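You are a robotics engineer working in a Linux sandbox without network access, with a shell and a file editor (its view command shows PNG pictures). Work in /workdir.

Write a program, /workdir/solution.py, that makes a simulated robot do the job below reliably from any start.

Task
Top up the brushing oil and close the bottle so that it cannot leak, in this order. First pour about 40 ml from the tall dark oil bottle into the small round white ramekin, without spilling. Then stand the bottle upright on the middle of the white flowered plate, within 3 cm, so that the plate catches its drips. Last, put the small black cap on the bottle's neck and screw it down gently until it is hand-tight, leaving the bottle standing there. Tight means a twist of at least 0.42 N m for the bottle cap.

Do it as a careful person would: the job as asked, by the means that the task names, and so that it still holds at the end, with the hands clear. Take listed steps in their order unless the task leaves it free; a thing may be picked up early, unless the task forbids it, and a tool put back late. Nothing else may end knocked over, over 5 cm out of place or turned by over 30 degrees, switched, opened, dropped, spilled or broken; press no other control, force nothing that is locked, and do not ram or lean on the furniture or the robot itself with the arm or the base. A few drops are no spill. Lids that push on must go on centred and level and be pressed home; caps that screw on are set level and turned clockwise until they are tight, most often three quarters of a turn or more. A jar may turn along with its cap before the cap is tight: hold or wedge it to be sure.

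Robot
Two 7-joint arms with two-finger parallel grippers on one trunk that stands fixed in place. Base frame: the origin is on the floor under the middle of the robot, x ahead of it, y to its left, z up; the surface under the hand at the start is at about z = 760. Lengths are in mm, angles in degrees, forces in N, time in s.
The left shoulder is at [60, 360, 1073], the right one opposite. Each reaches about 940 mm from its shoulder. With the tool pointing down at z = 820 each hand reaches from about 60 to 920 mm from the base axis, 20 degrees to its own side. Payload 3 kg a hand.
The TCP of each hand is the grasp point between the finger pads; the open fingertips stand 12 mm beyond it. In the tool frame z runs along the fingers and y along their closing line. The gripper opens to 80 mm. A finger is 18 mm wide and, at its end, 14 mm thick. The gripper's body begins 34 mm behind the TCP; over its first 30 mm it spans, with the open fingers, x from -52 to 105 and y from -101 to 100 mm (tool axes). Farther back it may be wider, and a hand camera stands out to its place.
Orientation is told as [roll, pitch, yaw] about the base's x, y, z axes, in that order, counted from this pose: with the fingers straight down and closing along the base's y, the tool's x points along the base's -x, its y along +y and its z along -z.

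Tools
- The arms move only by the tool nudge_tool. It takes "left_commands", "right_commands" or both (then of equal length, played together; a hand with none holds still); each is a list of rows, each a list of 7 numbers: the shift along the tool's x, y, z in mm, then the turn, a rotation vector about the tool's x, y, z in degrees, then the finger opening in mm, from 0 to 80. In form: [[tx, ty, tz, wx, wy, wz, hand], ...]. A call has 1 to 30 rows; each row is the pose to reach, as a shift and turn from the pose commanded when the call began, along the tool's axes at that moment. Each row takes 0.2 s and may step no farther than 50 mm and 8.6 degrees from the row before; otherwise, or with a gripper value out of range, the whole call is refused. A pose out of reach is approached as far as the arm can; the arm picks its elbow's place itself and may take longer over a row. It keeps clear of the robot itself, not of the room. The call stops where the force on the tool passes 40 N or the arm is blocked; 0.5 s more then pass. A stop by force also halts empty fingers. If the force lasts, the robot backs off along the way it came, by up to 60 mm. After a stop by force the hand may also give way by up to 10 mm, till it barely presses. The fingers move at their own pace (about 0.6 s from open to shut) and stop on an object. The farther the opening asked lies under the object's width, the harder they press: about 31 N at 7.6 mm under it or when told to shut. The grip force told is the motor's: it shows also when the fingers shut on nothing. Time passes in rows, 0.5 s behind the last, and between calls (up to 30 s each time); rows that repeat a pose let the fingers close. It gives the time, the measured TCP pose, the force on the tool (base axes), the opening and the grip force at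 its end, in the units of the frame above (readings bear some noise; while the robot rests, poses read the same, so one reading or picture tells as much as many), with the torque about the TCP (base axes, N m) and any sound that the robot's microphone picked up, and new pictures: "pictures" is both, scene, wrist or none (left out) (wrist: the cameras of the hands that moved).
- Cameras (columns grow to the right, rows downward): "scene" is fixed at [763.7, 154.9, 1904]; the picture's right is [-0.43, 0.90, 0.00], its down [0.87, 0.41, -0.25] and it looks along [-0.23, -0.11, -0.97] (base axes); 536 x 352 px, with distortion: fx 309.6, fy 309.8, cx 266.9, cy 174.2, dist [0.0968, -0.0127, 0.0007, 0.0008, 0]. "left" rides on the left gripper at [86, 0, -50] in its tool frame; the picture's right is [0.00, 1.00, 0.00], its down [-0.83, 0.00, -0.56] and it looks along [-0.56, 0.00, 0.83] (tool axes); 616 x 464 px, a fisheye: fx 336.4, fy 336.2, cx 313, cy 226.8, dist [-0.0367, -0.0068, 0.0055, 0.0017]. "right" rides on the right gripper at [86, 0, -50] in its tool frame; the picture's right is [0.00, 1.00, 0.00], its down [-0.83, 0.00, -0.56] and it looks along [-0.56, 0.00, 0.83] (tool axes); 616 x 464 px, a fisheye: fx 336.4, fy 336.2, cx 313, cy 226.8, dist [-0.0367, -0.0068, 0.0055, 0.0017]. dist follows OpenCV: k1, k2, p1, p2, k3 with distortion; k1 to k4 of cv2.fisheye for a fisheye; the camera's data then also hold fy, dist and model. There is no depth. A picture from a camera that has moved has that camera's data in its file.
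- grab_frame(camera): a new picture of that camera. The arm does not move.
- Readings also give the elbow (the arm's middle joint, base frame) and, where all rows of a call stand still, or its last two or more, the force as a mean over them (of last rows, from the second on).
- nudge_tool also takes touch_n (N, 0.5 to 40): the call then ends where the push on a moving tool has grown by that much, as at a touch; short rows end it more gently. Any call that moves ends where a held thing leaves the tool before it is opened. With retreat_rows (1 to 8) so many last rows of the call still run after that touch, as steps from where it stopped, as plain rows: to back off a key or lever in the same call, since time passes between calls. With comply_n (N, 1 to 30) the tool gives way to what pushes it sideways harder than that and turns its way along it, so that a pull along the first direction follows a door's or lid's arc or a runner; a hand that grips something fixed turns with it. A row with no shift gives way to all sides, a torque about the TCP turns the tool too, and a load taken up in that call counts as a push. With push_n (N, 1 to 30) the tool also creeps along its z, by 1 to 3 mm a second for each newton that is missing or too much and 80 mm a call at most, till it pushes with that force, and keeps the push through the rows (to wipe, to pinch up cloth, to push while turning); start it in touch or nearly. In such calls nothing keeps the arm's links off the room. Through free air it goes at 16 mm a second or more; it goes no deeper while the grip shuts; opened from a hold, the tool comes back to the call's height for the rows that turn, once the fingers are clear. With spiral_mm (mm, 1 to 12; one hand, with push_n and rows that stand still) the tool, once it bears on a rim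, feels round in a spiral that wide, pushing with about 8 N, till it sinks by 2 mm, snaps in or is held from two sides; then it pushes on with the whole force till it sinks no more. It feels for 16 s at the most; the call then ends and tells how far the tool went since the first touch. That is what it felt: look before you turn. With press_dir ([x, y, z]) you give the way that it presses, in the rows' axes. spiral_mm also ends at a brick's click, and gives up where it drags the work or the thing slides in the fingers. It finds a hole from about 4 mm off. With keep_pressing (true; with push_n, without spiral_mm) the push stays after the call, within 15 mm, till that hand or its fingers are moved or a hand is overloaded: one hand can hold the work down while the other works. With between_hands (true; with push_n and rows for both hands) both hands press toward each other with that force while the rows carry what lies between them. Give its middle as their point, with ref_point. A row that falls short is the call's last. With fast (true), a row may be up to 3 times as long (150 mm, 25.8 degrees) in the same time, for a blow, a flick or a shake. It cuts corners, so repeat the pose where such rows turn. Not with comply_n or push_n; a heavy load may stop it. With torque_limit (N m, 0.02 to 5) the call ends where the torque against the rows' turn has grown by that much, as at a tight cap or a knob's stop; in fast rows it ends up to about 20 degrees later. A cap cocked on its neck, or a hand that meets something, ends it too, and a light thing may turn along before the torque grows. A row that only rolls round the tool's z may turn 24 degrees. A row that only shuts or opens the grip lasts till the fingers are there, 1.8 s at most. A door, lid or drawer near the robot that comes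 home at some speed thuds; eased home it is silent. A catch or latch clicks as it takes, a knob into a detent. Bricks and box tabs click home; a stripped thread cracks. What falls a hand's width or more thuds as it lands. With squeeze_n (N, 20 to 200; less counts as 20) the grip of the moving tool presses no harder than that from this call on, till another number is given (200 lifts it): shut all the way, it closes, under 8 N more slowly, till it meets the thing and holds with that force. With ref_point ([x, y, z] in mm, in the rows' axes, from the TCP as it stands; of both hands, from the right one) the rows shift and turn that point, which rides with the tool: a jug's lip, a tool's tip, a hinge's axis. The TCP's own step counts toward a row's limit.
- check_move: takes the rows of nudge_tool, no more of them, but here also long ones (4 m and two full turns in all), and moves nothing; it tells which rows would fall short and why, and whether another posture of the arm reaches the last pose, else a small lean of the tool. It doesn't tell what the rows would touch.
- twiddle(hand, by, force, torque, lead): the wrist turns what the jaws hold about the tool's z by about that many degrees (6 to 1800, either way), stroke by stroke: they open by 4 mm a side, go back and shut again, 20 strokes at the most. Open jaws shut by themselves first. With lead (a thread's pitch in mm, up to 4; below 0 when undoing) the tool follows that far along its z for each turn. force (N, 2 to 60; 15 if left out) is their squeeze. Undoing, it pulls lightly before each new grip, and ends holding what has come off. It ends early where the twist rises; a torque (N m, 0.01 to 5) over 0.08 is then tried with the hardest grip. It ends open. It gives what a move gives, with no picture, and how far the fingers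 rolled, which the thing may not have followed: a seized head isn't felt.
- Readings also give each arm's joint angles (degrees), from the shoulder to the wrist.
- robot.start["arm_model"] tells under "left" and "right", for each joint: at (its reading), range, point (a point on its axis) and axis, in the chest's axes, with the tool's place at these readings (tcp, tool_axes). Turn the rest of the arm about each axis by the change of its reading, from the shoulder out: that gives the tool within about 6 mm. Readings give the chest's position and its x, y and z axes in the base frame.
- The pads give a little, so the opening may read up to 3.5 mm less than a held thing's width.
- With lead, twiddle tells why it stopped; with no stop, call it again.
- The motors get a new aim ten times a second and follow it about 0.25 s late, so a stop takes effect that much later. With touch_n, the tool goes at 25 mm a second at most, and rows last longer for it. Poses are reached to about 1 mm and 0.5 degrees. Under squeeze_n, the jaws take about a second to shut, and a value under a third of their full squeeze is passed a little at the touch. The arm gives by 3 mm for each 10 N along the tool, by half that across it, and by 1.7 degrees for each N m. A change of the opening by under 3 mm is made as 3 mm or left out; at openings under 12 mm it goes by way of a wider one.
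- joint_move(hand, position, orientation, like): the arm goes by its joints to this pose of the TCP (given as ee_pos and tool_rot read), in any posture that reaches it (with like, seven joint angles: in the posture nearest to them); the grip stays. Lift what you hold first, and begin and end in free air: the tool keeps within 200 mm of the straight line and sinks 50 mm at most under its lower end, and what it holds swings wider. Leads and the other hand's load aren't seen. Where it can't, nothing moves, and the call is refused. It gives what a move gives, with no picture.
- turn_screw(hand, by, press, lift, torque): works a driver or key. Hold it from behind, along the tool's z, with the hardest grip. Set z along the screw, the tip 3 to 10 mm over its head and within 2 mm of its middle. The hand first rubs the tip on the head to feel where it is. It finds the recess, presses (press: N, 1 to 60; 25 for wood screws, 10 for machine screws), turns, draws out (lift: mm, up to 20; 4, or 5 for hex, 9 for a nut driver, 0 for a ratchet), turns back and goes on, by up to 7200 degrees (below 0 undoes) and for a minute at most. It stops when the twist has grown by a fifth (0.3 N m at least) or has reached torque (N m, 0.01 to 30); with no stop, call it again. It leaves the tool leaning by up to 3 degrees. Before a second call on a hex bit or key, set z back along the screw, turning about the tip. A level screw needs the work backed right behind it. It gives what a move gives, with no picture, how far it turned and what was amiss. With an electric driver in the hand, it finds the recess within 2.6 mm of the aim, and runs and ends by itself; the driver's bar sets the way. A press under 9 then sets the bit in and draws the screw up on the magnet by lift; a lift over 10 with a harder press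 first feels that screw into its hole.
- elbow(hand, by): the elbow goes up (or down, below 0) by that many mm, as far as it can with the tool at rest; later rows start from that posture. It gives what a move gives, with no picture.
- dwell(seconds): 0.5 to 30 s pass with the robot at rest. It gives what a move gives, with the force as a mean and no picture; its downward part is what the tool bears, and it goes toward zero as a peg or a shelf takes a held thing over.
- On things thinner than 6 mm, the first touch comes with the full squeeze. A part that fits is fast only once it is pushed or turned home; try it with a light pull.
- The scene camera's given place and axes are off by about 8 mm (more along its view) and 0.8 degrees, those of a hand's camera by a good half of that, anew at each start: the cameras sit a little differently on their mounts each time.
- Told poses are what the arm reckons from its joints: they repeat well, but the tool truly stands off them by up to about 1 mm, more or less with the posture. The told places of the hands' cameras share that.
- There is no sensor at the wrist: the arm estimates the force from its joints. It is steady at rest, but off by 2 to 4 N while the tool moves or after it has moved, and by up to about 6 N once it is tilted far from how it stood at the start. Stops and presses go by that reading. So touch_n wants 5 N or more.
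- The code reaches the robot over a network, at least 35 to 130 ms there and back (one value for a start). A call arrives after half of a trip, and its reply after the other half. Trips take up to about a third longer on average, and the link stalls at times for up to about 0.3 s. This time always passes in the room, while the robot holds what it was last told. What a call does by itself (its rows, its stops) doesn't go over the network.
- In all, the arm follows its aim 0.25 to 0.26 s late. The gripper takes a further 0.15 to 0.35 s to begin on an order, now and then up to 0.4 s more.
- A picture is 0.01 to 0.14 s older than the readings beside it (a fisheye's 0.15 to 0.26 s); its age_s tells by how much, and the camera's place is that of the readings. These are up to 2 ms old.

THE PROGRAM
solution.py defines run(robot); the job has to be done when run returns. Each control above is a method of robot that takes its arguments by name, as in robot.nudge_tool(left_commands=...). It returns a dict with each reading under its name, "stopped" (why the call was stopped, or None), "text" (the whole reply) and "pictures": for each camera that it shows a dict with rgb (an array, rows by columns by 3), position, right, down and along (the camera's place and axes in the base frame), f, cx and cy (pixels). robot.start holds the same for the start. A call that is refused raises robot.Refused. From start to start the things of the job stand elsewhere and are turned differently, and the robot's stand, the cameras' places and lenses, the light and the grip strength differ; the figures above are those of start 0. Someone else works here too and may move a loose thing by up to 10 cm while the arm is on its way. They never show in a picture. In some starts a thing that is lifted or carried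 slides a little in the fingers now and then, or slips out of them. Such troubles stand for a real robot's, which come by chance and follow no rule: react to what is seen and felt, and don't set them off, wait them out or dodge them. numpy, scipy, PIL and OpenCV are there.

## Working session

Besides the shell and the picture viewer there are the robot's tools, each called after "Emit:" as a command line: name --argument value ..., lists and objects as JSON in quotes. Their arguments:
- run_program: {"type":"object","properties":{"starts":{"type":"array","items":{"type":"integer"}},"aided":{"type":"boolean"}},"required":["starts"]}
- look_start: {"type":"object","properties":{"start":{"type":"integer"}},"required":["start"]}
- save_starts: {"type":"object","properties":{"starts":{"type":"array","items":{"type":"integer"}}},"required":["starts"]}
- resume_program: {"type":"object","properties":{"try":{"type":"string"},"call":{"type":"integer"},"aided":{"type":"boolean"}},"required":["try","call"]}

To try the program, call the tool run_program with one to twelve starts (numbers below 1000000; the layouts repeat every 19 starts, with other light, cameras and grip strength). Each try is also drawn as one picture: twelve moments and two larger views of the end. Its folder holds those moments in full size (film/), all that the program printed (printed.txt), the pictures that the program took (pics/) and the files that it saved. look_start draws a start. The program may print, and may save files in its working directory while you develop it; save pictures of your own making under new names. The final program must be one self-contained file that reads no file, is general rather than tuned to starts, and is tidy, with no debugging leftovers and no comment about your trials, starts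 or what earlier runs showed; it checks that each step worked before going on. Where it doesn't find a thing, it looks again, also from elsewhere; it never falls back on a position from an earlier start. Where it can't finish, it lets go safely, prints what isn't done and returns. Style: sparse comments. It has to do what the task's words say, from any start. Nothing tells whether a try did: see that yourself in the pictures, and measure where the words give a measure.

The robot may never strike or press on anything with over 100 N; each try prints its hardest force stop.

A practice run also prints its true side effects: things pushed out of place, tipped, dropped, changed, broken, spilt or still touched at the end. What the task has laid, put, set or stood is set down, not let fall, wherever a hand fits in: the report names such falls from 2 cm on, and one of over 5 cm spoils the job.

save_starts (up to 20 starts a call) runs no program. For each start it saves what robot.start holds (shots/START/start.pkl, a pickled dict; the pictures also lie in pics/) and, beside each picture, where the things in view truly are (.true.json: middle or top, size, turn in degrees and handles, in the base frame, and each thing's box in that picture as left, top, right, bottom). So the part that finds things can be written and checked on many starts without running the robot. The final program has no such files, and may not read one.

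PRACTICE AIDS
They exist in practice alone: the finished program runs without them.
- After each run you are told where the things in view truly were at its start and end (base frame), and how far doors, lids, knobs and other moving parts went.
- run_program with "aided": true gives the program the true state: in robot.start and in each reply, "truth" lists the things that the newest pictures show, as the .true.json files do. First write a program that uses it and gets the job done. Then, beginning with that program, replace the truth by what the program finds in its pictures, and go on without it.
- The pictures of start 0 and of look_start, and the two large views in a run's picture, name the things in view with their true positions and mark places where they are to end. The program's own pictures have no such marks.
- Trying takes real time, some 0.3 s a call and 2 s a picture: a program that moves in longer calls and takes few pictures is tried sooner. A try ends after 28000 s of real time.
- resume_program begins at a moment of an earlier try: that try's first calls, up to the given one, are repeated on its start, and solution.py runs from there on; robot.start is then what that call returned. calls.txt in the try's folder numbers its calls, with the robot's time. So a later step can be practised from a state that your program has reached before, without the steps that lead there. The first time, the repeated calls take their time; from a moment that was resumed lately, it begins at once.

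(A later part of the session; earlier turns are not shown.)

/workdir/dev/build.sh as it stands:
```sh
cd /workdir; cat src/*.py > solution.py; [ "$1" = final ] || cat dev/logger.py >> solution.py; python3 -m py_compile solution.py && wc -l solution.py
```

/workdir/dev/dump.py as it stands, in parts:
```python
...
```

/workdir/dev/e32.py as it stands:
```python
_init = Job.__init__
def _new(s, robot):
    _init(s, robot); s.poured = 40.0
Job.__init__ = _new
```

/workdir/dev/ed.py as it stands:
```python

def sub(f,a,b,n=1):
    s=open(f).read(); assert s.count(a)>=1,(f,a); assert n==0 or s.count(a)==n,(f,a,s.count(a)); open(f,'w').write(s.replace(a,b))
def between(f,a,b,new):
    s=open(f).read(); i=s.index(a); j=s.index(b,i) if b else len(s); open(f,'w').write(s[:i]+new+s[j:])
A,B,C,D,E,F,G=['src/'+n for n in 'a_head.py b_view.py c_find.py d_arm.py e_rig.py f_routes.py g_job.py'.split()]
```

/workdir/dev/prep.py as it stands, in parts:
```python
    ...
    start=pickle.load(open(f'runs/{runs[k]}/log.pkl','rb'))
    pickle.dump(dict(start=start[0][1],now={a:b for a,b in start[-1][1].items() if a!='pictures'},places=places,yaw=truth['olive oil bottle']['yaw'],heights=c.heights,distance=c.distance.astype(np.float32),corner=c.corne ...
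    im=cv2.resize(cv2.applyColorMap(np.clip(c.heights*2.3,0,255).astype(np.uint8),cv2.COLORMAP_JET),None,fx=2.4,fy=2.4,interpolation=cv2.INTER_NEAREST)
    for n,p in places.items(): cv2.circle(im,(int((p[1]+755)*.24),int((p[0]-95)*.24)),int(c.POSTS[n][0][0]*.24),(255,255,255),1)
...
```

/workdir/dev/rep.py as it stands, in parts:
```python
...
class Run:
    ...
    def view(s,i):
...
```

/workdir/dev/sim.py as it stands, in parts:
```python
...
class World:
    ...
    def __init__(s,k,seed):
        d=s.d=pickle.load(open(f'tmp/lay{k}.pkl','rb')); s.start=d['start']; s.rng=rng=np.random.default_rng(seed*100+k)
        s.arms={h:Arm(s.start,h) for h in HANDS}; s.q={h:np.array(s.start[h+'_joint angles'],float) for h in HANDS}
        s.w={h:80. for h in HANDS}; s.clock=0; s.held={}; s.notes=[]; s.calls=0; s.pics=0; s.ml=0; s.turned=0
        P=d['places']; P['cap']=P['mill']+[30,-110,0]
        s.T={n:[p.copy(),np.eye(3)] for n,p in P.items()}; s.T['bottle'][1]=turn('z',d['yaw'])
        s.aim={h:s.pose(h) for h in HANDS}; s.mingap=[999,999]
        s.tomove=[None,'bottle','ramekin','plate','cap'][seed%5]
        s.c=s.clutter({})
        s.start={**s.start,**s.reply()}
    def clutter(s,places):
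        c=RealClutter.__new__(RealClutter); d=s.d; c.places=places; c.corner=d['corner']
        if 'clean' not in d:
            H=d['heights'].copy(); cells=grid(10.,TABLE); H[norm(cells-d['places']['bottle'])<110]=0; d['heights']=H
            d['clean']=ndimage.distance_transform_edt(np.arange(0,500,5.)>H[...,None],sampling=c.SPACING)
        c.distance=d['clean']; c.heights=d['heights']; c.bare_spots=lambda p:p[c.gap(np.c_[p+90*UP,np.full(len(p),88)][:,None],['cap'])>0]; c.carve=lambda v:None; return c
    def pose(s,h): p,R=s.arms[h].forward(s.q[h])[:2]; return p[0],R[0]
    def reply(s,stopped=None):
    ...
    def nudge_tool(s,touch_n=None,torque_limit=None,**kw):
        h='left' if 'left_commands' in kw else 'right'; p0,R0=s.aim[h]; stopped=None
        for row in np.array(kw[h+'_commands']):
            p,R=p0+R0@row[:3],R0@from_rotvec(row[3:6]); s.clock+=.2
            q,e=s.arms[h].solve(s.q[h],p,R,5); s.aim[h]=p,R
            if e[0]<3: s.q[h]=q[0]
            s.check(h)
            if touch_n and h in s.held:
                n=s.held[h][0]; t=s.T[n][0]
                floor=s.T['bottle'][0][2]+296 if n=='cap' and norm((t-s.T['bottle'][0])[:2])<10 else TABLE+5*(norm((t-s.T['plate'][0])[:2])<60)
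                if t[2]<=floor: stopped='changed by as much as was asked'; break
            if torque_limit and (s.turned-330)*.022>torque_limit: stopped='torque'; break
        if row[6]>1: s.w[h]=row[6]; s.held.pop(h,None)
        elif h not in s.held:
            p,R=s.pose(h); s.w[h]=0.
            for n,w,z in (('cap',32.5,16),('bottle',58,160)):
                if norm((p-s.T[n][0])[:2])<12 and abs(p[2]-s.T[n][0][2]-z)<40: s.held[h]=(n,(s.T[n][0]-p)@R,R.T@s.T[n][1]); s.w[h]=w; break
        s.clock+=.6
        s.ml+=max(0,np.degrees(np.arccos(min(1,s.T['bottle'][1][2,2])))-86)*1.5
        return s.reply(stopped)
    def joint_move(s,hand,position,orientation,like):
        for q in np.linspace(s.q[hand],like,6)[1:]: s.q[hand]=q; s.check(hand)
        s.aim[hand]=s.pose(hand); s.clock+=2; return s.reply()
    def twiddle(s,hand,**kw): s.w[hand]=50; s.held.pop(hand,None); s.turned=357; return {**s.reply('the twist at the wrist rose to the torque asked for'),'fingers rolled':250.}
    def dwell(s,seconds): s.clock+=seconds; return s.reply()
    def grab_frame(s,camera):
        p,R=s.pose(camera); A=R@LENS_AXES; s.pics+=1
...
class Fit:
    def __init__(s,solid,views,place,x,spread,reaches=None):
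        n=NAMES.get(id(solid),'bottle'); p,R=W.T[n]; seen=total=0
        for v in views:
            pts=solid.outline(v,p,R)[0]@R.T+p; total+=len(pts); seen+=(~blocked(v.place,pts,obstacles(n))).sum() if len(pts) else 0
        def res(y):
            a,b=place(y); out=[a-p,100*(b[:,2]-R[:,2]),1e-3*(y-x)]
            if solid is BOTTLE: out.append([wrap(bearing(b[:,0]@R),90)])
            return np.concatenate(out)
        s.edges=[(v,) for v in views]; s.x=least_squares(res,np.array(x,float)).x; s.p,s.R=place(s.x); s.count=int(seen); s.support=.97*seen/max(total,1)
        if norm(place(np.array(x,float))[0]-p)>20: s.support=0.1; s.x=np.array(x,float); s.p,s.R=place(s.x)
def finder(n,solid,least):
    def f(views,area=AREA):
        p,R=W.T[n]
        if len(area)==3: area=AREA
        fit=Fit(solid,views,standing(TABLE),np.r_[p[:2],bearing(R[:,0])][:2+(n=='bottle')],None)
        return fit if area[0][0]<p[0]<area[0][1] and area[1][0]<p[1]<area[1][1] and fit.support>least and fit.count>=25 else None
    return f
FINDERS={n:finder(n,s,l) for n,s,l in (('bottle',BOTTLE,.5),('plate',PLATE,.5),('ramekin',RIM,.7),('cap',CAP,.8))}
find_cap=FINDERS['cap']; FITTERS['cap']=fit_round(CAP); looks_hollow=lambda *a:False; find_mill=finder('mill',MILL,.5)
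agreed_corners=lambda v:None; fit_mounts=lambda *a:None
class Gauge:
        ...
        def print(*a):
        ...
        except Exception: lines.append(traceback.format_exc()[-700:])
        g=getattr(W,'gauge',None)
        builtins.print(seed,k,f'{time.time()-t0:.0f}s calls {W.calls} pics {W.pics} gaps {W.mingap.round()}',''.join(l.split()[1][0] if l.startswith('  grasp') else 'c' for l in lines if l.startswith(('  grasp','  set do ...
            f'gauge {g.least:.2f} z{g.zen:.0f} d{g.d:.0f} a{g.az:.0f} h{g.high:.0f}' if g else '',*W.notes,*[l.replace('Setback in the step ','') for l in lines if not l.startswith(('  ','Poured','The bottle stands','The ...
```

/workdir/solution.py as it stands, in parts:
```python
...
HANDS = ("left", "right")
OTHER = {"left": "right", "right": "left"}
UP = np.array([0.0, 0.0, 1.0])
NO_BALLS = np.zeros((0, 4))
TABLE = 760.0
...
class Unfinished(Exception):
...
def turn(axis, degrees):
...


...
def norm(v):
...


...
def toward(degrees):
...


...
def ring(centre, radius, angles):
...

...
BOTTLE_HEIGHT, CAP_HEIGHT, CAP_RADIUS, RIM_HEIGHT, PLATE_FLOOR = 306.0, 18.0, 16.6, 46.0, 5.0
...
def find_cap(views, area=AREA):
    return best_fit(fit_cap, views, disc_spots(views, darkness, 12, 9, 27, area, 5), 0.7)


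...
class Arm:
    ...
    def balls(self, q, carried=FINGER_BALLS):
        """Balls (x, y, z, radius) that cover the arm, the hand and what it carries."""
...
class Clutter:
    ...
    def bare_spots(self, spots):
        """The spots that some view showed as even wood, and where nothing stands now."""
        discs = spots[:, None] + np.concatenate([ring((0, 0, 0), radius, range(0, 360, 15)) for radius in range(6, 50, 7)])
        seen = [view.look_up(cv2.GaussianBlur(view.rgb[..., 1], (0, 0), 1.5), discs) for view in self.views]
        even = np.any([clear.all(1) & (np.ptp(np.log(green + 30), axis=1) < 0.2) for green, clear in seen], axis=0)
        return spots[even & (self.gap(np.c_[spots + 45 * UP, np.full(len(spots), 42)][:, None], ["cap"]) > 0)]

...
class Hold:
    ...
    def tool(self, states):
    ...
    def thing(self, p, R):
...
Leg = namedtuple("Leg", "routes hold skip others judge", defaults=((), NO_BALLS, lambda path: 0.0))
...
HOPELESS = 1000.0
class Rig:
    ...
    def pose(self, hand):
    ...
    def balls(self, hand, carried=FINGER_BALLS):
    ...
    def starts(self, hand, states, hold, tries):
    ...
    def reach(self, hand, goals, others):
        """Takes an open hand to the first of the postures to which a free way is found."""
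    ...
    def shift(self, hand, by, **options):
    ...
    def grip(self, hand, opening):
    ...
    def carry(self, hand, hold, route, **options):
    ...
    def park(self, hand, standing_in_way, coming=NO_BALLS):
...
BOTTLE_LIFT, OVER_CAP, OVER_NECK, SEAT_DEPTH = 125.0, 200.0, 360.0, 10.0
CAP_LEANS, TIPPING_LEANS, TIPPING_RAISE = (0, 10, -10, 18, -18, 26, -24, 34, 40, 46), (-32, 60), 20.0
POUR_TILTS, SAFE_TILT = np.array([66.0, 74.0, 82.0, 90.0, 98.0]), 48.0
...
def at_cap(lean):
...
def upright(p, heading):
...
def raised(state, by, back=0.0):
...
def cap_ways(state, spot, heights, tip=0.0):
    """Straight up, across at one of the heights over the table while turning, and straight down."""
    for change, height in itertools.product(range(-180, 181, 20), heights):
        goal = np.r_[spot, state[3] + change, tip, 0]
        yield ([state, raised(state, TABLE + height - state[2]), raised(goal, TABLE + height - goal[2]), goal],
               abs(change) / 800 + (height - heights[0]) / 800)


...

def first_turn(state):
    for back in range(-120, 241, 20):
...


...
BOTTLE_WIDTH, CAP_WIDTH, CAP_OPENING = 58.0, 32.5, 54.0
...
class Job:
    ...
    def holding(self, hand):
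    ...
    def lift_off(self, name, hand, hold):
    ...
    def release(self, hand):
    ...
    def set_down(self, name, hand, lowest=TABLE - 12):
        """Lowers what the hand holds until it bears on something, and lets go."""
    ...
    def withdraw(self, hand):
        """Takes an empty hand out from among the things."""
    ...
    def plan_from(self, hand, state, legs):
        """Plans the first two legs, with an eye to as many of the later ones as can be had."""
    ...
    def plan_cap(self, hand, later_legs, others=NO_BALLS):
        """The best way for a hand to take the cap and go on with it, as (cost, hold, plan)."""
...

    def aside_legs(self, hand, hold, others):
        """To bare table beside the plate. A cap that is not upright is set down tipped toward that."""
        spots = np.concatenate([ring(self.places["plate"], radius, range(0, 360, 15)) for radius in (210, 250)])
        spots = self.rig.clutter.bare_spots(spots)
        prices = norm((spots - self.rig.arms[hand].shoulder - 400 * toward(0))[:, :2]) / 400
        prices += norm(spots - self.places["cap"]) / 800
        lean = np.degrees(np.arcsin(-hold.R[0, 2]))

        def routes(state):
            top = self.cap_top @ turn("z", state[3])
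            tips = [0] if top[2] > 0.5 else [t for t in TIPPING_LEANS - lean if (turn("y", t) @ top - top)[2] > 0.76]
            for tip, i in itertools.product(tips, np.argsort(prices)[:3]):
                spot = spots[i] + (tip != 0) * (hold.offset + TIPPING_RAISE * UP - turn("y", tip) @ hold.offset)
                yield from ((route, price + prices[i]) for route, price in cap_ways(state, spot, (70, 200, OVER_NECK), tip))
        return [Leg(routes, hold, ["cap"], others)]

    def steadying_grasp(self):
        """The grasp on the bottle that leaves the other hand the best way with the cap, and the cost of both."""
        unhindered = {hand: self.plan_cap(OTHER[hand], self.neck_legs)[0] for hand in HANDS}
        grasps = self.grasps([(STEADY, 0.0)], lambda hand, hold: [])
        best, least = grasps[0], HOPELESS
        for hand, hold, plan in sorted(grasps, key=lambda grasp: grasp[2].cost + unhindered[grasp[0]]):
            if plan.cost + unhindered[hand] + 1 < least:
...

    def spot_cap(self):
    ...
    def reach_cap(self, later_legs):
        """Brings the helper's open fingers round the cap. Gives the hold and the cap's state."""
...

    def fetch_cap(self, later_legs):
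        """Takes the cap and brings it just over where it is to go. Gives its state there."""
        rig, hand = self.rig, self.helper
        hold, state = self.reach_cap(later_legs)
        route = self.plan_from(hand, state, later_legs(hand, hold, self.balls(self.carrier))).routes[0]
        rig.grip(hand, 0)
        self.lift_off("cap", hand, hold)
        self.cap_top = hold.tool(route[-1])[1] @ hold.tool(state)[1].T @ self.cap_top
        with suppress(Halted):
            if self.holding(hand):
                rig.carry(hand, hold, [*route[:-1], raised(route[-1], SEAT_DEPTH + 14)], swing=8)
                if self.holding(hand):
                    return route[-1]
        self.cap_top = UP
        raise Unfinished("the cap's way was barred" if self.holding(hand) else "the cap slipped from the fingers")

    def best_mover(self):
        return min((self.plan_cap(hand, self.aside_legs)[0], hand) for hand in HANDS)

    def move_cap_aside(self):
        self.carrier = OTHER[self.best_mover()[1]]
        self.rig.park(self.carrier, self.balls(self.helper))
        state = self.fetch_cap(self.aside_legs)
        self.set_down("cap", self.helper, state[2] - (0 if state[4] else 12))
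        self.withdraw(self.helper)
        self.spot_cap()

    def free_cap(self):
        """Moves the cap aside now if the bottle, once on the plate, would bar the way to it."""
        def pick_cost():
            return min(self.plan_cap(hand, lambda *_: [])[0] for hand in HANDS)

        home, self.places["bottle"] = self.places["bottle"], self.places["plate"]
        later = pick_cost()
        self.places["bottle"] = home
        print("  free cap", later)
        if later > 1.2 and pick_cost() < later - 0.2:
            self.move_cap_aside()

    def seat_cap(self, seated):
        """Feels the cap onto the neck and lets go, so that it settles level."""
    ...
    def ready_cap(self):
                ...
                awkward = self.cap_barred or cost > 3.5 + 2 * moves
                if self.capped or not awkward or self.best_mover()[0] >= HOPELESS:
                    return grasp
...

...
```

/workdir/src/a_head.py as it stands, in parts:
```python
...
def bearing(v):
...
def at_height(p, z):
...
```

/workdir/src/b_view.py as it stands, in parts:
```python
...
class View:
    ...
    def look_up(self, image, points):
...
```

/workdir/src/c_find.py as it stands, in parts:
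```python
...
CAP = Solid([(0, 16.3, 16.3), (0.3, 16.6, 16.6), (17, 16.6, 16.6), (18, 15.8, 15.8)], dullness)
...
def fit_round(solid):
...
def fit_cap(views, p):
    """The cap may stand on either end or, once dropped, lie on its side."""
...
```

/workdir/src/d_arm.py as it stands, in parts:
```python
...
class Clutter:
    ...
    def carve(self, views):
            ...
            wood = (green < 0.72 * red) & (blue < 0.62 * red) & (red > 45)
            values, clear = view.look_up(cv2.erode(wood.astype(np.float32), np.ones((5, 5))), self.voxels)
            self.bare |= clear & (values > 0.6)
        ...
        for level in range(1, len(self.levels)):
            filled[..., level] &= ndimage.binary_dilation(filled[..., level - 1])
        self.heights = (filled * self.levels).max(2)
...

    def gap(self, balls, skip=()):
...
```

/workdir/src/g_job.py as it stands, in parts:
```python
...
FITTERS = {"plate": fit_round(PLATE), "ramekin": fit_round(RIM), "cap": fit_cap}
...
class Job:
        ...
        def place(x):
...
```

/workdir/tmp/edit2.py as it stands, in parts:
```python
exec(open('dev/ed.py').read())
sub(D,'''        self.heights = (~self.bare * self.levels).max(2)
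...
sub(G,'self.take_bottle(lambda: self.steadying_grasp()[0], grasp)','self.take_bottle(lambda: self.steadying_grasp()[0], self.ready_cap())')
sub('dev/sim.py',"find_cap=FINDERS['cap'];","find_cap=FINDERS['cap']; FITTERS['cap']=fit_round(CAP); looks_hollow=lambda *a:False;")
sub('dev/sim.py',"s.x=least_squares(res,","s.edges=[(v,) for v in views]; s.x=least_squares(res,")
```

View /workdir/tmp/x.png

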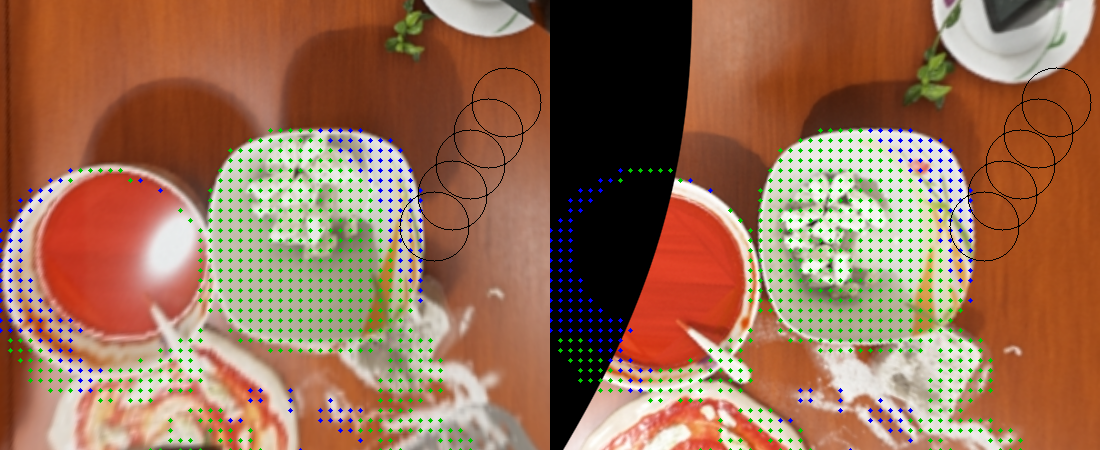

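```bash
cd /workdir && export OMP_NUM_THREADS=1 OPENBLAS_NUM_THREADS=1 && python3 - <<'EOF'
exec(open('dev/ed.py').read())
sub(D,'''            values, clear = view.look_up(cv2.erode''','''            hue = cv2.blur((green - blue) / np.maximum(red - blue, 20), (5, 5))
            wood &= hue > 0.55 * np.median(np.r_[hue[wood], 0.3])
            values, clear = view.look_up(cv2.erode''')
sub(D,"ndimage.binary_dilation(filled[..., level - 1])","ndimage.binary_dilation(filled[..., level - 1], iterations=3)")
EOF
cat dev/t32.py
```

```text
exec(open('dev/rep.py').read())
ims=[]
for s in sys.argv[1:]:
    r=Run(s); c=r.rig.clutter
    area=((550,1000),(-250,400)); pts=grid(1.25,TABLE,area); st=[]
    for i in range(2,15):
        if r.log[i][0]=='grab_frame':
            v=r.view(i); val,cl=v.look_up(v.rgb,pts); val[~cl]=np.nan; st.append(val)
    with warnings.catch_warnings():
        warnings.simplefilter('ignore'); im=np.ascontiguousarray(np.nan_to_num(np.nanmedian(st,0))[...,::-1]).astype(np.uint8)
    H=c.heights[45:90,50:115]
    for i,j in zip(*np.nonzero(H)): cv2.putText(im,str(int(H[i,j]/10)),(j*8-3,i*8+3),0,0.28,(0,255,0) if H[i,j]<50 else (255,255,0),1)
    ims.append(im)
mont(ims,'tmp/m.png',2)
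```

```bash
cd /workdir && export OMP_NUM_THREADS=1 OPENBLAS_NUM_THREADS=1 && python3 - <<'EOF'
s=open('dev/prep.py').read()
s=s.replace("heights=c.heights,distance","heights=c.heights,bare=c.bare,distance")
s=s.replace("    im=cv2.resize(cv2.applyColorMap","    pickle.dump([{**v.__dict__,'rgb':v.rgb.astype(np.uint8),'shades':{},'o':None} for v in use],open(f'tmp/views{k}.pkl','wb'))\n    im=cv2.resize(cv2.applyColorMap")
open('dev/prep.py','w').write(s)
EOF
python3 dev/prep.py
```

```text
0 | bottle 1.9/0.87 | plate 1.7/0.99 | ramekin 1.1/0.96 | cap 2.2/0.88 | mill 2.1/0.72 | yaw 0.2
1 | bottle 1.6/0.90 | plate 0.7/0.96 | ramekin 1.1/0.92 | cap [799.  31.]/0.85 | mill 1.4/0.77 | yaw 1.8
2 | bottle 0.5/0.84 | plate 2.0/0.99 | ramekin 2.3/0.84 | cap [798.  79.]/0.89 | mill 2.4/0.72 | yaw -3.9
3 | bottle 1.4/0.96 | plate 2.1/0.99 | ramekin 2.5/0.69 | cap [752.  29.]/0.81 | mill 2.1/0.81 | yaw -3.2
4 | bottle 0.7/0.94 | plate 0.7/1.00 | ramekin 0.8/0.95 | cap [800.  80.]/0.83 | mill 0.9/0.75 | yaw 0.9
5 | bottle 1.0/0.97 | plate 1.9/0.99 | ramekin 2.5/0.95 | cap [750.  80.]/0.87 | mill 0.5/0.80 | yaw 4.3
6 | bottle 1.9/0.97 | plate 1.0/0.99 | ramekin 1.3/0.95 | cap [801. 130.]/0.98 | mill 0.8/0.82 | yaw -0.1
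7 | bottle 1.4/0.78 | plate 2.8/0.93 | ramekin 2.6/0.80 | cap NONE | mill 2.3/0.59 | yaw -4.5
8 | bottle 1.6/0.87 | plate 2.3/0.97 | ramekin 1.6/0.90 | cap [852.  80.]/0.94 | mill 1.8/0.81 | yaw -5.3
9 | bottle 1.2/0.92 | plate 1.1/0.98 | ramekin 2.1/0.83 | cap NONE | mill 1.2/0.73 | yaw 0.8
10 | bottle 1.5/0.96 | plate 0.3/1.00 | ramekin 1.0/0.97 | cap [800.  79.]/0.96 | mill 0.6/0.82 | yaw 0.3
11 | bottle 1.0/0.93 | plate 0.8/1.00 | ramekin 1.3/0.95 | cap [800.  31.]/0.80 | mill 1.1/0.84 | yaw -4.3
12 | bottle 0.8/0.91 | plate 0.4/0.99 | ramekin 1.2/0.95 | cap [850.  80.]/0.91 | mill 0.9/0.82 | yaw 4.0
13 | bottle 0.5/0.94 | plate 0.6/1.00 | ramekin 1.7/0.94 | cap [849.  31.]/0.71 | mill 1.6/0.80 | yaw 1.8
14 | bottle 1.1/0.96 | plate 2.0/0.99 | ramekin 1.6/0.94 | cap [800.  79.]/0.82 | mill 1.0/0.76 | yaw -1.6
15 | bottle 0.1/0.96 | plate 0.1/1.00 | ramekin 0.1/0.96 | cap [799.  80.]/0.89 | mill 0.8/0.68 | yaw 4.7
16 | bottle 2.1/0.97 | plate 1.4/1.00 | ramekin 1.9/0.95 | cap [800.  80.]/0.96 | mill 0.6/0.85 | yaw 0.0
17 | bottle 1.8/0.95 | plate 1.0/0.99 | ramekin 0.2/0.95 | cap [799.  29.]/0.92 | mill 1.3/0.82 | yaw -1.7
18 | bottle 0.6/0.96 | plate 0.4/1.00 | ramekin 0.9/0.96 | cap [800.  81.]/0.86 | mill 1.0/0.82 | yaw 3.9
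```

View /workdir/tmp/m.png

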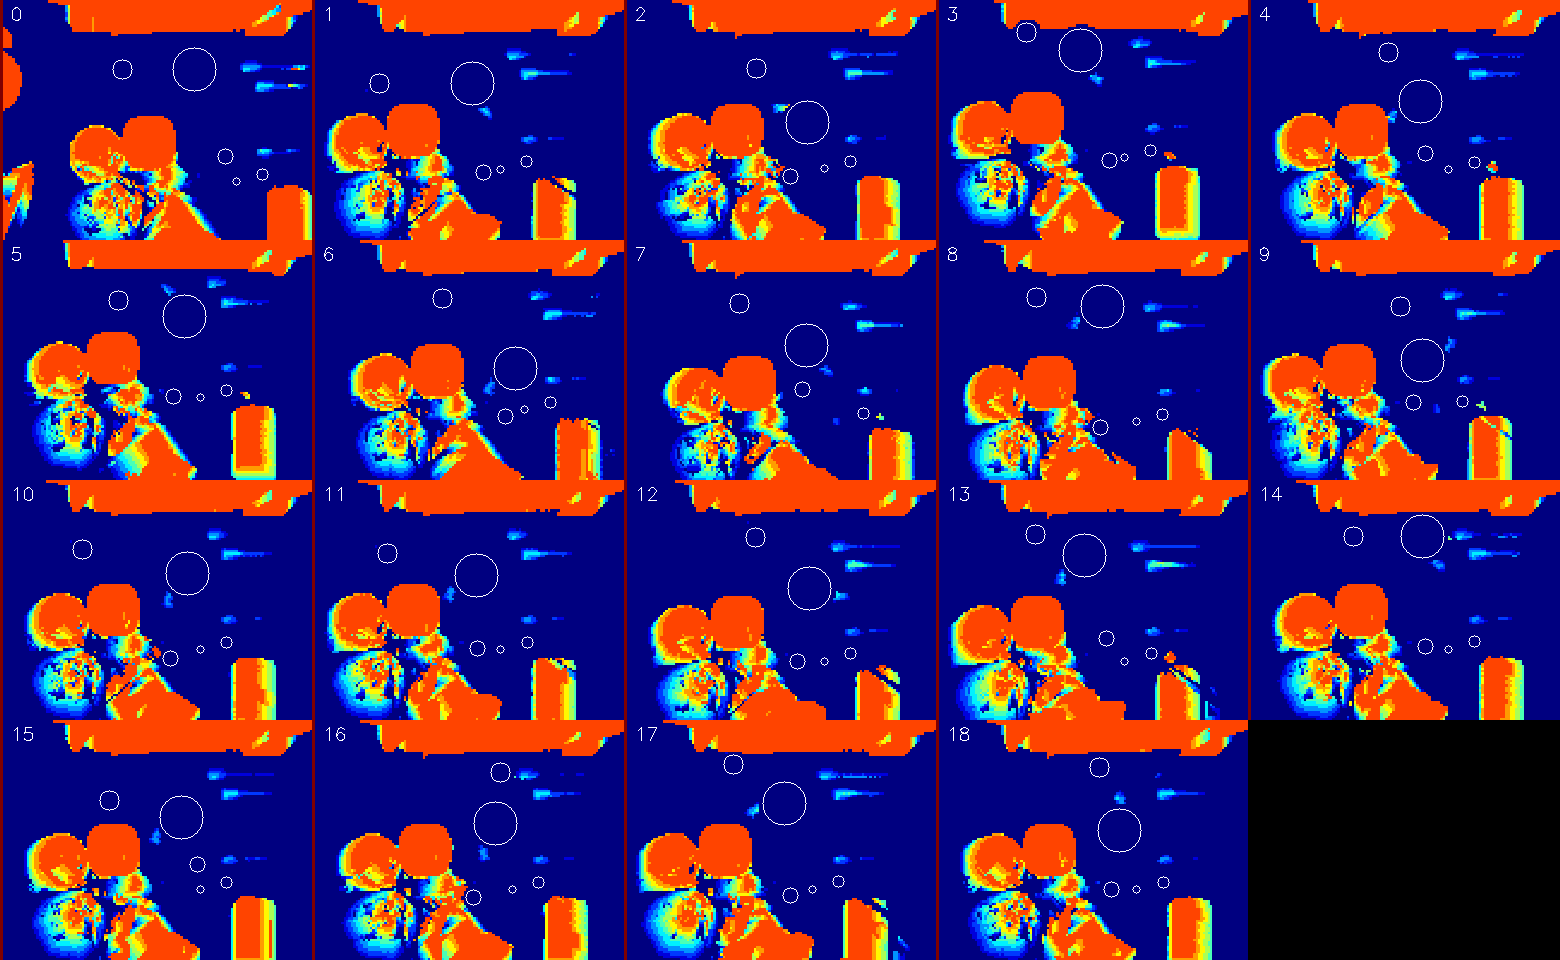

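```bash
cd /workdir && export OMP_NUM_THREADS=1 OPENBLAS_NUM_THREADS=1 && cp -r src bak/src_0810 && python3 - <<'EOF'
exec(open('dev/ed.py').read())
sub(C,"12, 9, 27, area, 5), 0.7)","12, 9, 27, area, 5), 0.5 + 0.25 / len(views))")
sub(F,"CAP_LEANS, TIPPING_LEANS, TIPPING_RAISE = (0, 10, -10, 18, -18, 26, -24, 34, 40, 46), (-32, 60), 20.0","CAP_LEANS = np.array([0, 10, -10, 18, -18, 26, -24, 34, 40, 46])\nMEETING = np.array([520.0, 0.0, TABLE + 440])")
sub(F,"goal = np.r_[spot, state[3] + change, tip, 0]","goal = np.r_[spot, state[3] + state[5] + change, tip, 0]")
sub(F,"def first_turn(state):",'''def cap_held_out(hand):
    """Up, and on to between the arms, with its lower end toward the other hand."""
    def routes(state):
        for aside, change in itertools.product((75, 90, 105), range(-180, 181, 30)):
            azimuth = aside if hand == "left" else -aside
            first = np.r_[state[:3], azimuth, 0, state[3] - azimuth]
            yield [first, raised(first, OVER_NECK), np.r_[MEETING, azimuth, 90, first[5] + change]], abs(change) / 800
    return routes


def first_turn(state):''')
between(G,"    def aside_legs(","    def steadying_grasp(",'''    def aside_legs(self, hand, hold, others):
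        """To bare table beside the plate. A lying cap is set down tipped, so that it settles upright."""
        spots = np.concatenate([ring(self.places["plate"], radius, range(0, 360, 15)) for radius in (210, 250)])
        spots = self.rig.clutter.bare_spots(spots)
        prices = norm((spots - self.rig.arms[hand].shoulder - 400 * toward(0))[:, :2]) / 400
        lean = np.degrees(np.arcsin(-hold.R[0, 2]))

        def routes(state):
            top = self.cap_top @ hold.thing(*hold.tool(state))[1]
            tips = [0] if abs(top[2]) > 0.5 else [tip for tip in CAP_LEANS - lean if (turn("y", tip) @ top)[2] > 0.83]
            costs = prices + norm((spots - state[:3])[:, :2]) / 800
            for tip, i in itertools.product(tips, np.argsort(costs)[:3]):
                spot = spots[i] + at_cap(lean + tip).offset - turn("y", tip) @ hold.offset
                for route, price in cap_ways(state, spot, (70, 200, OVER_NECK, MEETING[2] - TABLE), tip):
                    yield route, price + costs[i]
        return [Leg(routes, hold, ["cap"], others)]

    def hand_over_legs(self, hand, hold, others):
        return [Leg(cap_held_out(hand), hold, ["cap"], others)]

''')
between(G,"    def fetch_cap(","    def free_cap(",'''    def fetch_cap(self, later_legs):
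        hold, state = self.reach_cap(later_legs)
        self.rig.grip(self.helper, 0)
        self.lift_off("cap", self.helper, hold)
        return self.carry_cap(state, later_legs)

    def carry_cap(self, state, legs):
        """Brings the cap just over where it is to go. Gives its state there."""
        hand, hold = self.helper, self.holds[self.helper]
        if self.holding(hand):
            route = self.plan_from(hand, state, legs(hand, hold, self.balls(self.carrier))).routes[0]
            with suppress(Halted):
                self.rig.carry(hand, hold, [*route[:-1], raised(route[-1], SEAT_DEPTH + 14)], swing=8)
                if self.holding(hand):
                    self.cap_top = hold.tool(route[-1])[1] @ hold.tool(state)[1].T @ self.cap_top
                    return route[-1]
        self.cap_top = UP
        raise Unfinished("the cap's way was barred" if self.holding(hand) else "the cap slipped from the fingers")

    def hand_cap_over(self):
        """The free hand takes the cap from its other end, with the fingers crosswise. Gives the cap's state."""
        rig, giver, taker, hold = self.rig, self.helper, self.carrier, at_cap(0)
        end, axes = self.holds[giver].thing(*rig.pose(giver))
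        inward = np.r_[80 * axes[:, 2], 0, 0, 0]
        tcp = end + (CAP_HEIGHT - hold.offset[2]) * axes[:, 2]
        befores = [hold.state(tcp, axes @ turn("z", quarter)) - inward for quarter in (90, -90)]
        leg = Leg(lambda state: [([state, state + inward], 0.0)], hold, others=self.balls(giver))
        plan = rig.plan(taker, rig.starts(taker, befores, hold, 150), [leg, *self.aside_legs(taker, hold, NO_BALLS)])
        print("  hand over", plan and (round(plan.cost, 2), plan.routes[0][-1], plan.state))
        rig.reach(taker, plan.paths[0][:1] if plan else [], self.balls(giver))
        rig.carry(taker, hold, plan.routes[0], step=10, opening=CAP_OPENING)
        rig.grip(taker, 0)
        self.release(giver)
        self.carrier, self.holds[taker] = giver, hold
        rig.shift(giver, inward[:3], step=15)
        rig.park(giver, self.balls(taker), rig.arms[taker].balls(plan.paths[1]).reshape(-1, 4))
        return plan.routes[0][-1]

    def best_mover(self, legs):
        return min((self.plan_cap(hand, legs)[0], hand) for hand in HANDS)

    def move_cap_aside(self):
        """An upturned cap is righted on the way, by passing from hand to hand."""
        legs = self.hand_over_legs if self.cap_top[2] < -0.5 else self.aside_legs
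        self.carrier = OTHER[self.best_mover(legs)[1]]
        self.rig.park(self.carrier, self.balls(self.helper), np.r_[MEETING, 200][None])
        state = self.fetch_cap(legs)
        if legs == self.hand_over_legs:
            state = self.carry_cap(self.hand_cap_over(), self.aside_legs)
        self.set_down("cap", self.helper, state[2] - 12)
        self.withdraw(self.helper)
        self.spot_cap()

''')
sub(G,"self.best_mover()[0] >= HOPELESS","self.best_mover(self.aside_legs)[0] >= HOPELESS")
sub(D,"np.c_[spots + 45 * UP, np.full(len(spots), 42)]","np.c_[spots + 80 * UP, np.full(len(spots), 77)]")
EOF
sh dev/build.sh; cat dev/e32.py >> solution.py
```

```text
1756 solution.py
```

```bash
cd /workdir && export OMP_NUM_THREADS=1 OPENBLAS_NUM_THREADS=1 && python3 - <<'EOF'
exec(open('dev/ed.py').read())
S='dev/sim.py'
sub(S," H[norm(cells-d['places']['bottle'])<110]=0;","")
sub(S,"np.c_[p+90*UP,np.full(len(p),88)]","np.c_[p+80*UP,np.full(len(p),77)]")
sub(S,"if norm((p-s.T[n][0])[:2])<12 and abs(p[2]-s.T[n][0][2]-z)<40:","if (norm(p-s.T[n][0]-9*s.T[n][1][:,2])<14 if n=='cap' else norm((p-s.T[n][0])[:2])<12 and abs(p[2]-s.T[n][0][2]-z)<40):")
sub(S,"        if row[6]>1: s.w[h]=row[6]; s.held.pop(h,None)\n","""        if row[6]>1:
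            s.w[h]=row[6]; was=s.held.pop(h,[0])[0]
            if was=='cap' and all(v[0]!='cap' for v in s.held.values()) and norm(s.T['cap'][0]-s.T['bottle'][0]-296*UP)>9:
                p,R=s.T['cap']; c=p+9*R[:,2]
                if c[2]>785: s.notes.append(f'FELL {c[2]:.0f}')
                s.lay(c,'ok' if R[2,2]>.6 else 'up' if R[2,2]<-.3 else 'lie',bearing(R[:,2]))
        elif h in s.held and s.held[h][0]=='cap' and s.drop and s.T['cap'][0][2]>790:
            s.held.pop(h); s.w[h]=0.; s.c.places={m:t[0] for m,t in s.T.items() if m!='cap'}
            while True:
                k=s.rng.uniform(); new=at_height(s.d['places']['cap']*k+(1-k)*s.T['plate'][0]+s.rng.normal(0,50,3),TABLE)
                if s.drop=='plate': new=s.T['plate'][0]+55*toward(s.rng.uniform(0,360)); break
                if s.c.gap(np.c_[ring(new+12*UP,20,range(0,360,20)),np.zeros(18)][None])[0]>4: break
            s.lay(new,s.drop,s.rng.uniform(0,360)); s.notes.append(f'dropped {new[:2].round()}'); s.drop=None
""")
sub(S,"    def pose(s,h):","""    def lay(s,c,how,heading):
        R=turn('z',heading)@turn('y',{'up':180,'lie':90}.get(how,0)); s.T['cap']=[at_height(c,TABLE+5*(how=='plate')+(16.6 if how=='lie' else 9))-9*R[:,2],R]
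    def pose(s,h):""")
sub(S,"        s.c=s.clutter({})","        s.c=s.clutter({}); s.drop=os.environ.get('DROP')")
sub(S,"n=s.held[h][0]; t=s.T[n][0]\n","n=s.held[h][0]; t=s.T[n][0]; z=s.T[n][1][2,2]\n                if n=='cap': t=t+(min(18*z,0)-16.6*np.sqrt(max(1-z*z,0)))*UP\n")
sub(S,"p,R=W.T[n]; seen=total=0\n","p,R=W.T[n]; seen=total=0\n        if n=='cap' and R[:,2]@place(np.array(x,float))[1][:,2]<0: p,R=p+18*R[:,2],R@turn('y',180)\n")
sub(S,"        if norm(place(np.array(x,float))[0]-p)>20:","        if norm(place(np.array(x,float))[0]-p)>20 or s.R[:,2]@R[:,2]<.9:")
sub(S,"        return fit if area[0][0]","        if n=='cap': fit=fit_cap(views,at_height(p+9*R[:,2],TABLE))\n        return fit if area[0][0]")
sub(S," FITTERS['cap']=fit_round(CAP); looks_hollow=lambda *a:False;"," looks_hollow=lambda *a:W.T['cap'][1][2,2]<-.5;")
sub(S,"        g=getattr(W,'gauge',None)\n","        g=getattr(W,'gauge',None)\n        if W.T['cap'][1][2,2]<.99: W.notes.append('CAP WRONG')\n")
EOF
(DROP=up V=1 timeout 560 python3 dev/sim.py 0 13 > tmp/a.txt & DROP=lie V=1 timeout 560 python3 dev/sim.py 0 13 > tmp/b.txt; wait); tail -n +9 tmp/a.txt tmp/b.txt | cut -c1-170
```

```text
==> tmp/a.txt <==
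19   steady option left -74.99999999999979 0.31 1.77 3.43
19   grasp right 188.0 [ 409.62 -137.02  918.    105.      0.      0.  ] 0.07
20   cap plan left 2.71 [ 0.    0.   18.83] [ 848.98   31.17  960.   -150.      0.      0.  ] [ 409.62 -137.02 1061.   -290.      0.      0.  ] [0. 0. 1.]
20   plan 2 2 1.92 [ 409.62 -137.02 1061.   -190.      0.      0.  ]
20 Setback in the step 'screw the cap on': the cap slipped from the fingers.
  File "/workdir/src/g_job.py", line 704, in run
  File "/workdir/src/g_job.py", line 683, in close_bottle
  File "/workdir/src/g_job.py", line 547, in fetch_cap
  File "/workdir/src/g_job.py", line 560, in carry_cap

31   cap plan left 0.18 [ 0.  0. 15.] [ 635.66   56.34  960.   -100.      0.      0.  ] [ 520.    0. 1200.   75.   90. -175.] [-0. -0. -1.]
31   plan 2 1 0.04 [ 520.    0. 1200.   75.   90. -175.]
32   hand over (np.float64(1.21), array([ 524.66,   17.39, 1224.  , -105.  ,   90.  ,   85.  ]), array([ 463.97, -339.87,  760.  ,  -40.  ,    0.  ,    0.  ]))
33   plan 2 1 1.13 [ 463.97 -339.87  760.    -40.      0.      0.  ]
33   set down cap changed by as much as was asked [ 463.97 -339.87  760.  ]
42   steady option left -74.99999999999977 0.28 0.6 1.51
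42   grasp left 188.0 [ 409.62 -137.02  918.    -75.      0.      0.  ] 0.28
45   cap plan right 1.24 [ 0.  0. 15.] [ 463.97 -339.87  960.    130.      0.      0.  ] [ 409.62 -137.02 1061.     50.      0.      0.  ] [0. 0. 1.]
46   plan 2 2 0.92 [ 409.62 -137.02 1061.    110.      0.      0.  ]
46   seat -0.22222222222194432 -0.22222222222194432 [0. 0. 0.] [-0.   -0.   -0.22]
46   plan 2 1 0.69 [ 409.62 -137.02 1061.     50.      0.      0.  ]
46   first False 100.0 [0. 0. 0.]
46   twiddle the twist at the wrist rose to the torque asked for 350.0 [ 409.62 -137.02 1076.  ]
46 The cap is tight at 0.60 N m after 350 degrees.
46 The bottle stands 0 mm from the plate's middle.
46 Done.
0 13 46s calls 233 pics 98 gaps [18. 21.] rrcl gauge 1.00 z35 d294 a-80 h56 dropped [636.  56.] 'screw the cap on': the cap slipped from the fingers. Done.

==> tmp/b.txt <==
18   steady option left -74.99999999999979 0.31 1.77 3.43
18   grasp right 188.0 [ 409.62 -137.02  918.    105.      0.      0.  ] 0.07
19   cap plan left 2.71 [ 0.    0.   18.83] [ 848.98   31.17  960.   -150.      0.      0.  ] [ 409.62 -137.02 1061.   -290.      0.      0.  ] [0. 0. 1.]
20   plan 2 2 1.92 [ 409.62 -137.02 1061.   -190.      0.      0.  ]
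20 Setback in the step 'screw the cap on': the cap slipped from the fingers.
  File "/workdir/src/g_job.py", line 704, in run
  File "/workdir/src/g_job.py", line 683, in close_bottle
  File "/workdir/src/g_job.py", line 547, in fetch_cap
  File "/workdir/src/g_job.py", line 560, in carry_cap

62   cap plan left 1.44 [ 0.   0.  16.5] [635.66  56.34 960.    27.79   0.     0.  ] [520.62  79.48 769.59  27.79  58.     0.  ] [-0.88 -0.47 -0.  ]
63   plan 2 1 1.03 [520.62  79.48 769.59  27.79  58.     0.  ]
63   set down cap changed by as much as was asked [520.62  79.48 767.19]
71   cap plan left 0.18 [ 0.  0. 15.] [533.08  86.05 960.    10.     0.     0.  ] [ 520.    0. 1200.   75.   90.  -65.] [-0. -0. -1.]
71   plan 2 1 0.03 [ 520.    0. 1200.   75.   90.  -65.]
72   hand over (np.float64(1.27), array([ 524.66,   17.39, 1224.  , -105.  ,   90.  ,  -25.  ]), array([ 463.97, -339.87,  760.  ,  -50.  ,    0.  ,    0.  ]))
73   plan 2 1 1.19 [ 463.97 -339.87  760.    -50.      0.      0.  ]
73   set down cap changed by as much as was asked [ 463.97 -339.87  757.6 ]
81   steady option left -74.99999999999977 0.28 0.61 1.52
81   grasp left 188.0 [ 409.62 -137.02  918.    -75.      0.      0.  ] 0.28
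85   cap plan right 1.23 [ 0.  0. 15.] [ 463.97 -339.87  960.    130.      0.      0.  ] [ 409.62 -137.02 1061.     50.      0.      0.  ] [0. 0. 1.]
85   plan 2 2 0.92 [ 409.62 -137.02 1061.    110.      0.      0.  ]
85   seat -0.22222222222194432 -0.22222222222194432 [0. 0. 0.] [-0.   -0.   -0.22]
85   plan 2 1 0.69 [ 409.62 -137.02 1061.     50.      0.      0.  ]
85   first False 100.0 [0. 0. 0.]
85   twiddle the twist at the wrist rose to the torque asked for 350.0 [ 409.62 -137.02 1076.  ]
85 The cap is tight at 0.60 N m after 350 degrees.
86 The bottle stands 0 mm from the plate's middle.
86 Done.
0 13 86s calls 249 pics 102 gaps [16. 21.] rrccl gauge 1.00 z35 d294 a-80 h56 dropped [636.  56.] 'screw the cap on': the cap slipped from the fingers. Done.
```

Emit:
resume_program --try "019_start13" --call 263 --aided true

```text
start 13: the program ran to its end; ended at 581 s after 114 calls; force stops 0; side effects: none; picture: runs/023_start13/film.png
truly, at the start (base frame, mm): olive oil bottle middle [757.0, -46.0, 913.0], turned 48.0 degrees; oil dish middle [322.0, -341.0, 783.0], turned 40.0 degrees; plate top [409.0, -137.0, 765.0], turned -84.0 degrees; basil sprig middle [462.0, -222.0, 786.0], turned -92.0 degrees; mozzarella piece middle [632.0, -344.0, 794.0], turned -80.0 degrees
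truly, at the end (base frame, mm): olive oil bottle middle [410.0, -136.0, 918.0], turned 13.0 degrees; oil dish middle [322.0, -341.0, 783.0], turned 40.0 degrees; bottle cap middle [410.0, -136.0, 1066.0], turned -12.0 degrees; basil sprig middle [462.0, -225.0, 785.0], turned -90.0 degrees; mozzarella piece middle [632.0, -344.0, 794.0], turned -80.0 degrees
The cap is tight at 0.60 N m after 351 degrees.
The bottle stands 2 mm from the plate's middle.
Done.
real 320
```

```bash
cd /workdir && tail -n +10 runs/023_start13/debug.txt | cut -c1-170
```

```text
[14]   hollow 0.61 603
[14]   note cap (array([838.5,  11.8]), 0.78, 200)
[14]   note mill (array([821.4, 140.9]), 0.74, 607)
[14]   free cap 0.6747850486827313
[22]   note cap (array([836.6,  10.5]), 1.0, 67)
[29]   cap plan right 0.49 [ 0.   0.  17.8] [ 836.6   10.5  960.  -150.     0.     0. ] [ 520.    0. 1200.  -75.   90. -105.] [-0. -0. -1.]
[30]   note cap (array([838.2,   9.4]), 1.0, 63)
[32]   note cap (array([837.9,   9.4]), 0.97, 63)
[34]   note cap (array([838. ,   9.1]), 1.0, 65)
[36]   plan 2 1 0.15 [ 520.    0. 1200.  -75.   90. -105.]
[38]   hand over (np.float64(1.42), array([ 524.7,  -18.9, 1224.7,  105.3,   90.1,   15.1]), array([516.3,  43.4, 760. ,  60.4,   0. ,   0. ]))
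[52]   plan 2 1 1.27 [516.3  43.4 760.   60.4   0.    0. ]
[55]   set down cap stopped in row 13 (left hand): the force on the tool changed by as much as was asked; the  [515.2  44.9 758.3]
[62]   hollow -0.05 252
[62]   note cap (array([515.7,  46.2]), 1.0, 65)
[62]   steady option right 102.81969952604396 0.07 0.45 1.05
[62]   grasp right 188.0 [ 412.1 -136.4  918.   102.8    0.     0. ] 0.07
[70]   note bottle (array([ 410. , -134.8]), 0.88, 354)
[73]   note bottle (array([ 409.8, -134.3]), 0.76, 352)
[76]   note bottle (array([ 410.1, -133.7]), 0.77, 315)
[79]   note bottle (array([ 410.2, -134.2]), 0.78, 266)
[81]   note bottle (array([ 407.4, -136.8]), 1.0, 206)
[83]   note plate (array([ 407.1, -137.5]), 0.84, 52)
[85]   cap plan left 1.0 [ 0.  0. 15.] [515.7  46.2 960.  -90.    0.    0. ] [ 410.7 -136.  1061.  -130.     0.     0. ] [0. 0. 1.]
[86]   hollow -0.02 271
[86]   note cap (array([515.2,  45.3]), 1.0, 64)
[88]   hollow 0.0 170
[88]   note cap (array([515. ,  45.1]), 1.0, 67)
[90]   hollow -0.01 125
[90]   note cap (array([515. ,  45.3]), 1.0, 68)
[92]   plan 2 2 0.85 [ 410.7 -136.  1061.   -90.     0.     0. ]
[96]   seat 9.800045692566528 -0.4999771536993194 [-1.2 -1.2 -0.6] [-0.2  1.4 -0.5]
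[97]   plan 2 1 0.67 [ 410.7 -136.  1061.  -130.     0.     0. ]
[100]   first False 99.79988718081972 [0.1 2.  4.1]
[101]   twiddle the twist at the wrist rose to the torque asked for 350.7998871808197 [ 410.5 -135.4 1072.5]
[102] The cap is tight at 0.60 N m after 351 degrees.
[107]   note bottle (array([ 408. , -136.2]), 0.82, 179)
[107] The bottle stands 2 mm from the plate's middle.
[114] Done.
```

```bash
cd /workdir && export OMP_NUM_THREADS=1 OPENBLAS_NUM_THREADS=1 && cp -r src bak/src_0830 && python3 dev/dump.py 023_start13 42 50 | cut -c1-220; (python3 dev/sim.py 0,1,2 > tmp/s012.txt &  (python3 dev/sim.py 3,4 > tmp/s34.txt; DROP=up python3 dev/sim.py 0 > tmp/sup.txt); wait)
```

```text
42 joint_ l 422.0   -> [499.6, 73.1, 1224.5] [91.5, 74.9, -163.2] F [0.5, 1.1, -4.9] w 80.0 q [ 34 -22 -14 142 107  56  68] 
43 nudge_ l 424.8 (11, array([-0.4, -0. , 80.3, -0. , -0.3, -0. , 54. ]))  -> [520.9, -4.8, 1224.5] [89.3, 74.9, -165.4] F [-1.4, 1.3, -3.9] w 54.0 q [ 38 -13  -9 132 115  51  66] 
44 nudge_ l 426.8 (4, array([0., 0., 0., 0., 0., 0., 0.]))  -> [521.4, -3.7, 1223.9] [89.0, 74.8, -165.4] F [1.3, 3.9, -5.0] w 32.8 q [ 38 -13  -9 132 115  51  66] 
45 nudge_ r 429.5 (4, array([ 0.,  0.,  0.,  0.,  0.,  0., 54.]))  -> [522.0, -18.7, 1224.5] [-81.3, -12.4, 160.3] F [1.6, -0.9, -0.6] w 54.4 q [ -64   60  106  142  -10   -8 -126] 
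46 nudge_ r 431.8 (8, array([ 44.7,   0. , -66.3,   0. ,   0. ,   0. ,  54. ]))  -> [545.5, -96.1, 1224.3] [-81.3, -12.4, 160.3] F [0.4, 0.6, 0.5] w 54.4 q [ -74   69  107  143  -14    3 -128] 
47 joint_ r 433.6   -> [652.4, -177.8, 1109.5] [-49.2, -17.2, 134.9] F [-0.6, 0.3, 2.6] w 54.4 q [ -74   44   93  129  -14   17 -111] 
48 joint_ r 435.2   -> [715.8, -339.9, 1133.5] [-31.4, -4.1, 103.4] F [-0.3, 0.1, 2.4] w 54.4 q [-75  16  79 116 -10  31 -96] 
49 joint_ r 436.8   -> [646.3, -321.3, 1065.9] [-12.6, -1.5, 72.0] F [1.3, -0.7, -0.1] w 54.4 q [-51   2  56 121  -8  45 -62] 
50 joint_ r 438.4   -> [566.8, -326.4, 1092.0] [-10.6, 3.4, 36.3] F [-0.2, -0.5, -1.7] w 54.4 q [-27 -11  33 127  -6  60 -29] 
Still running in the background as job /tmp/bash_jobs.1000/527f07e0e0f0 (pid 5177).
```

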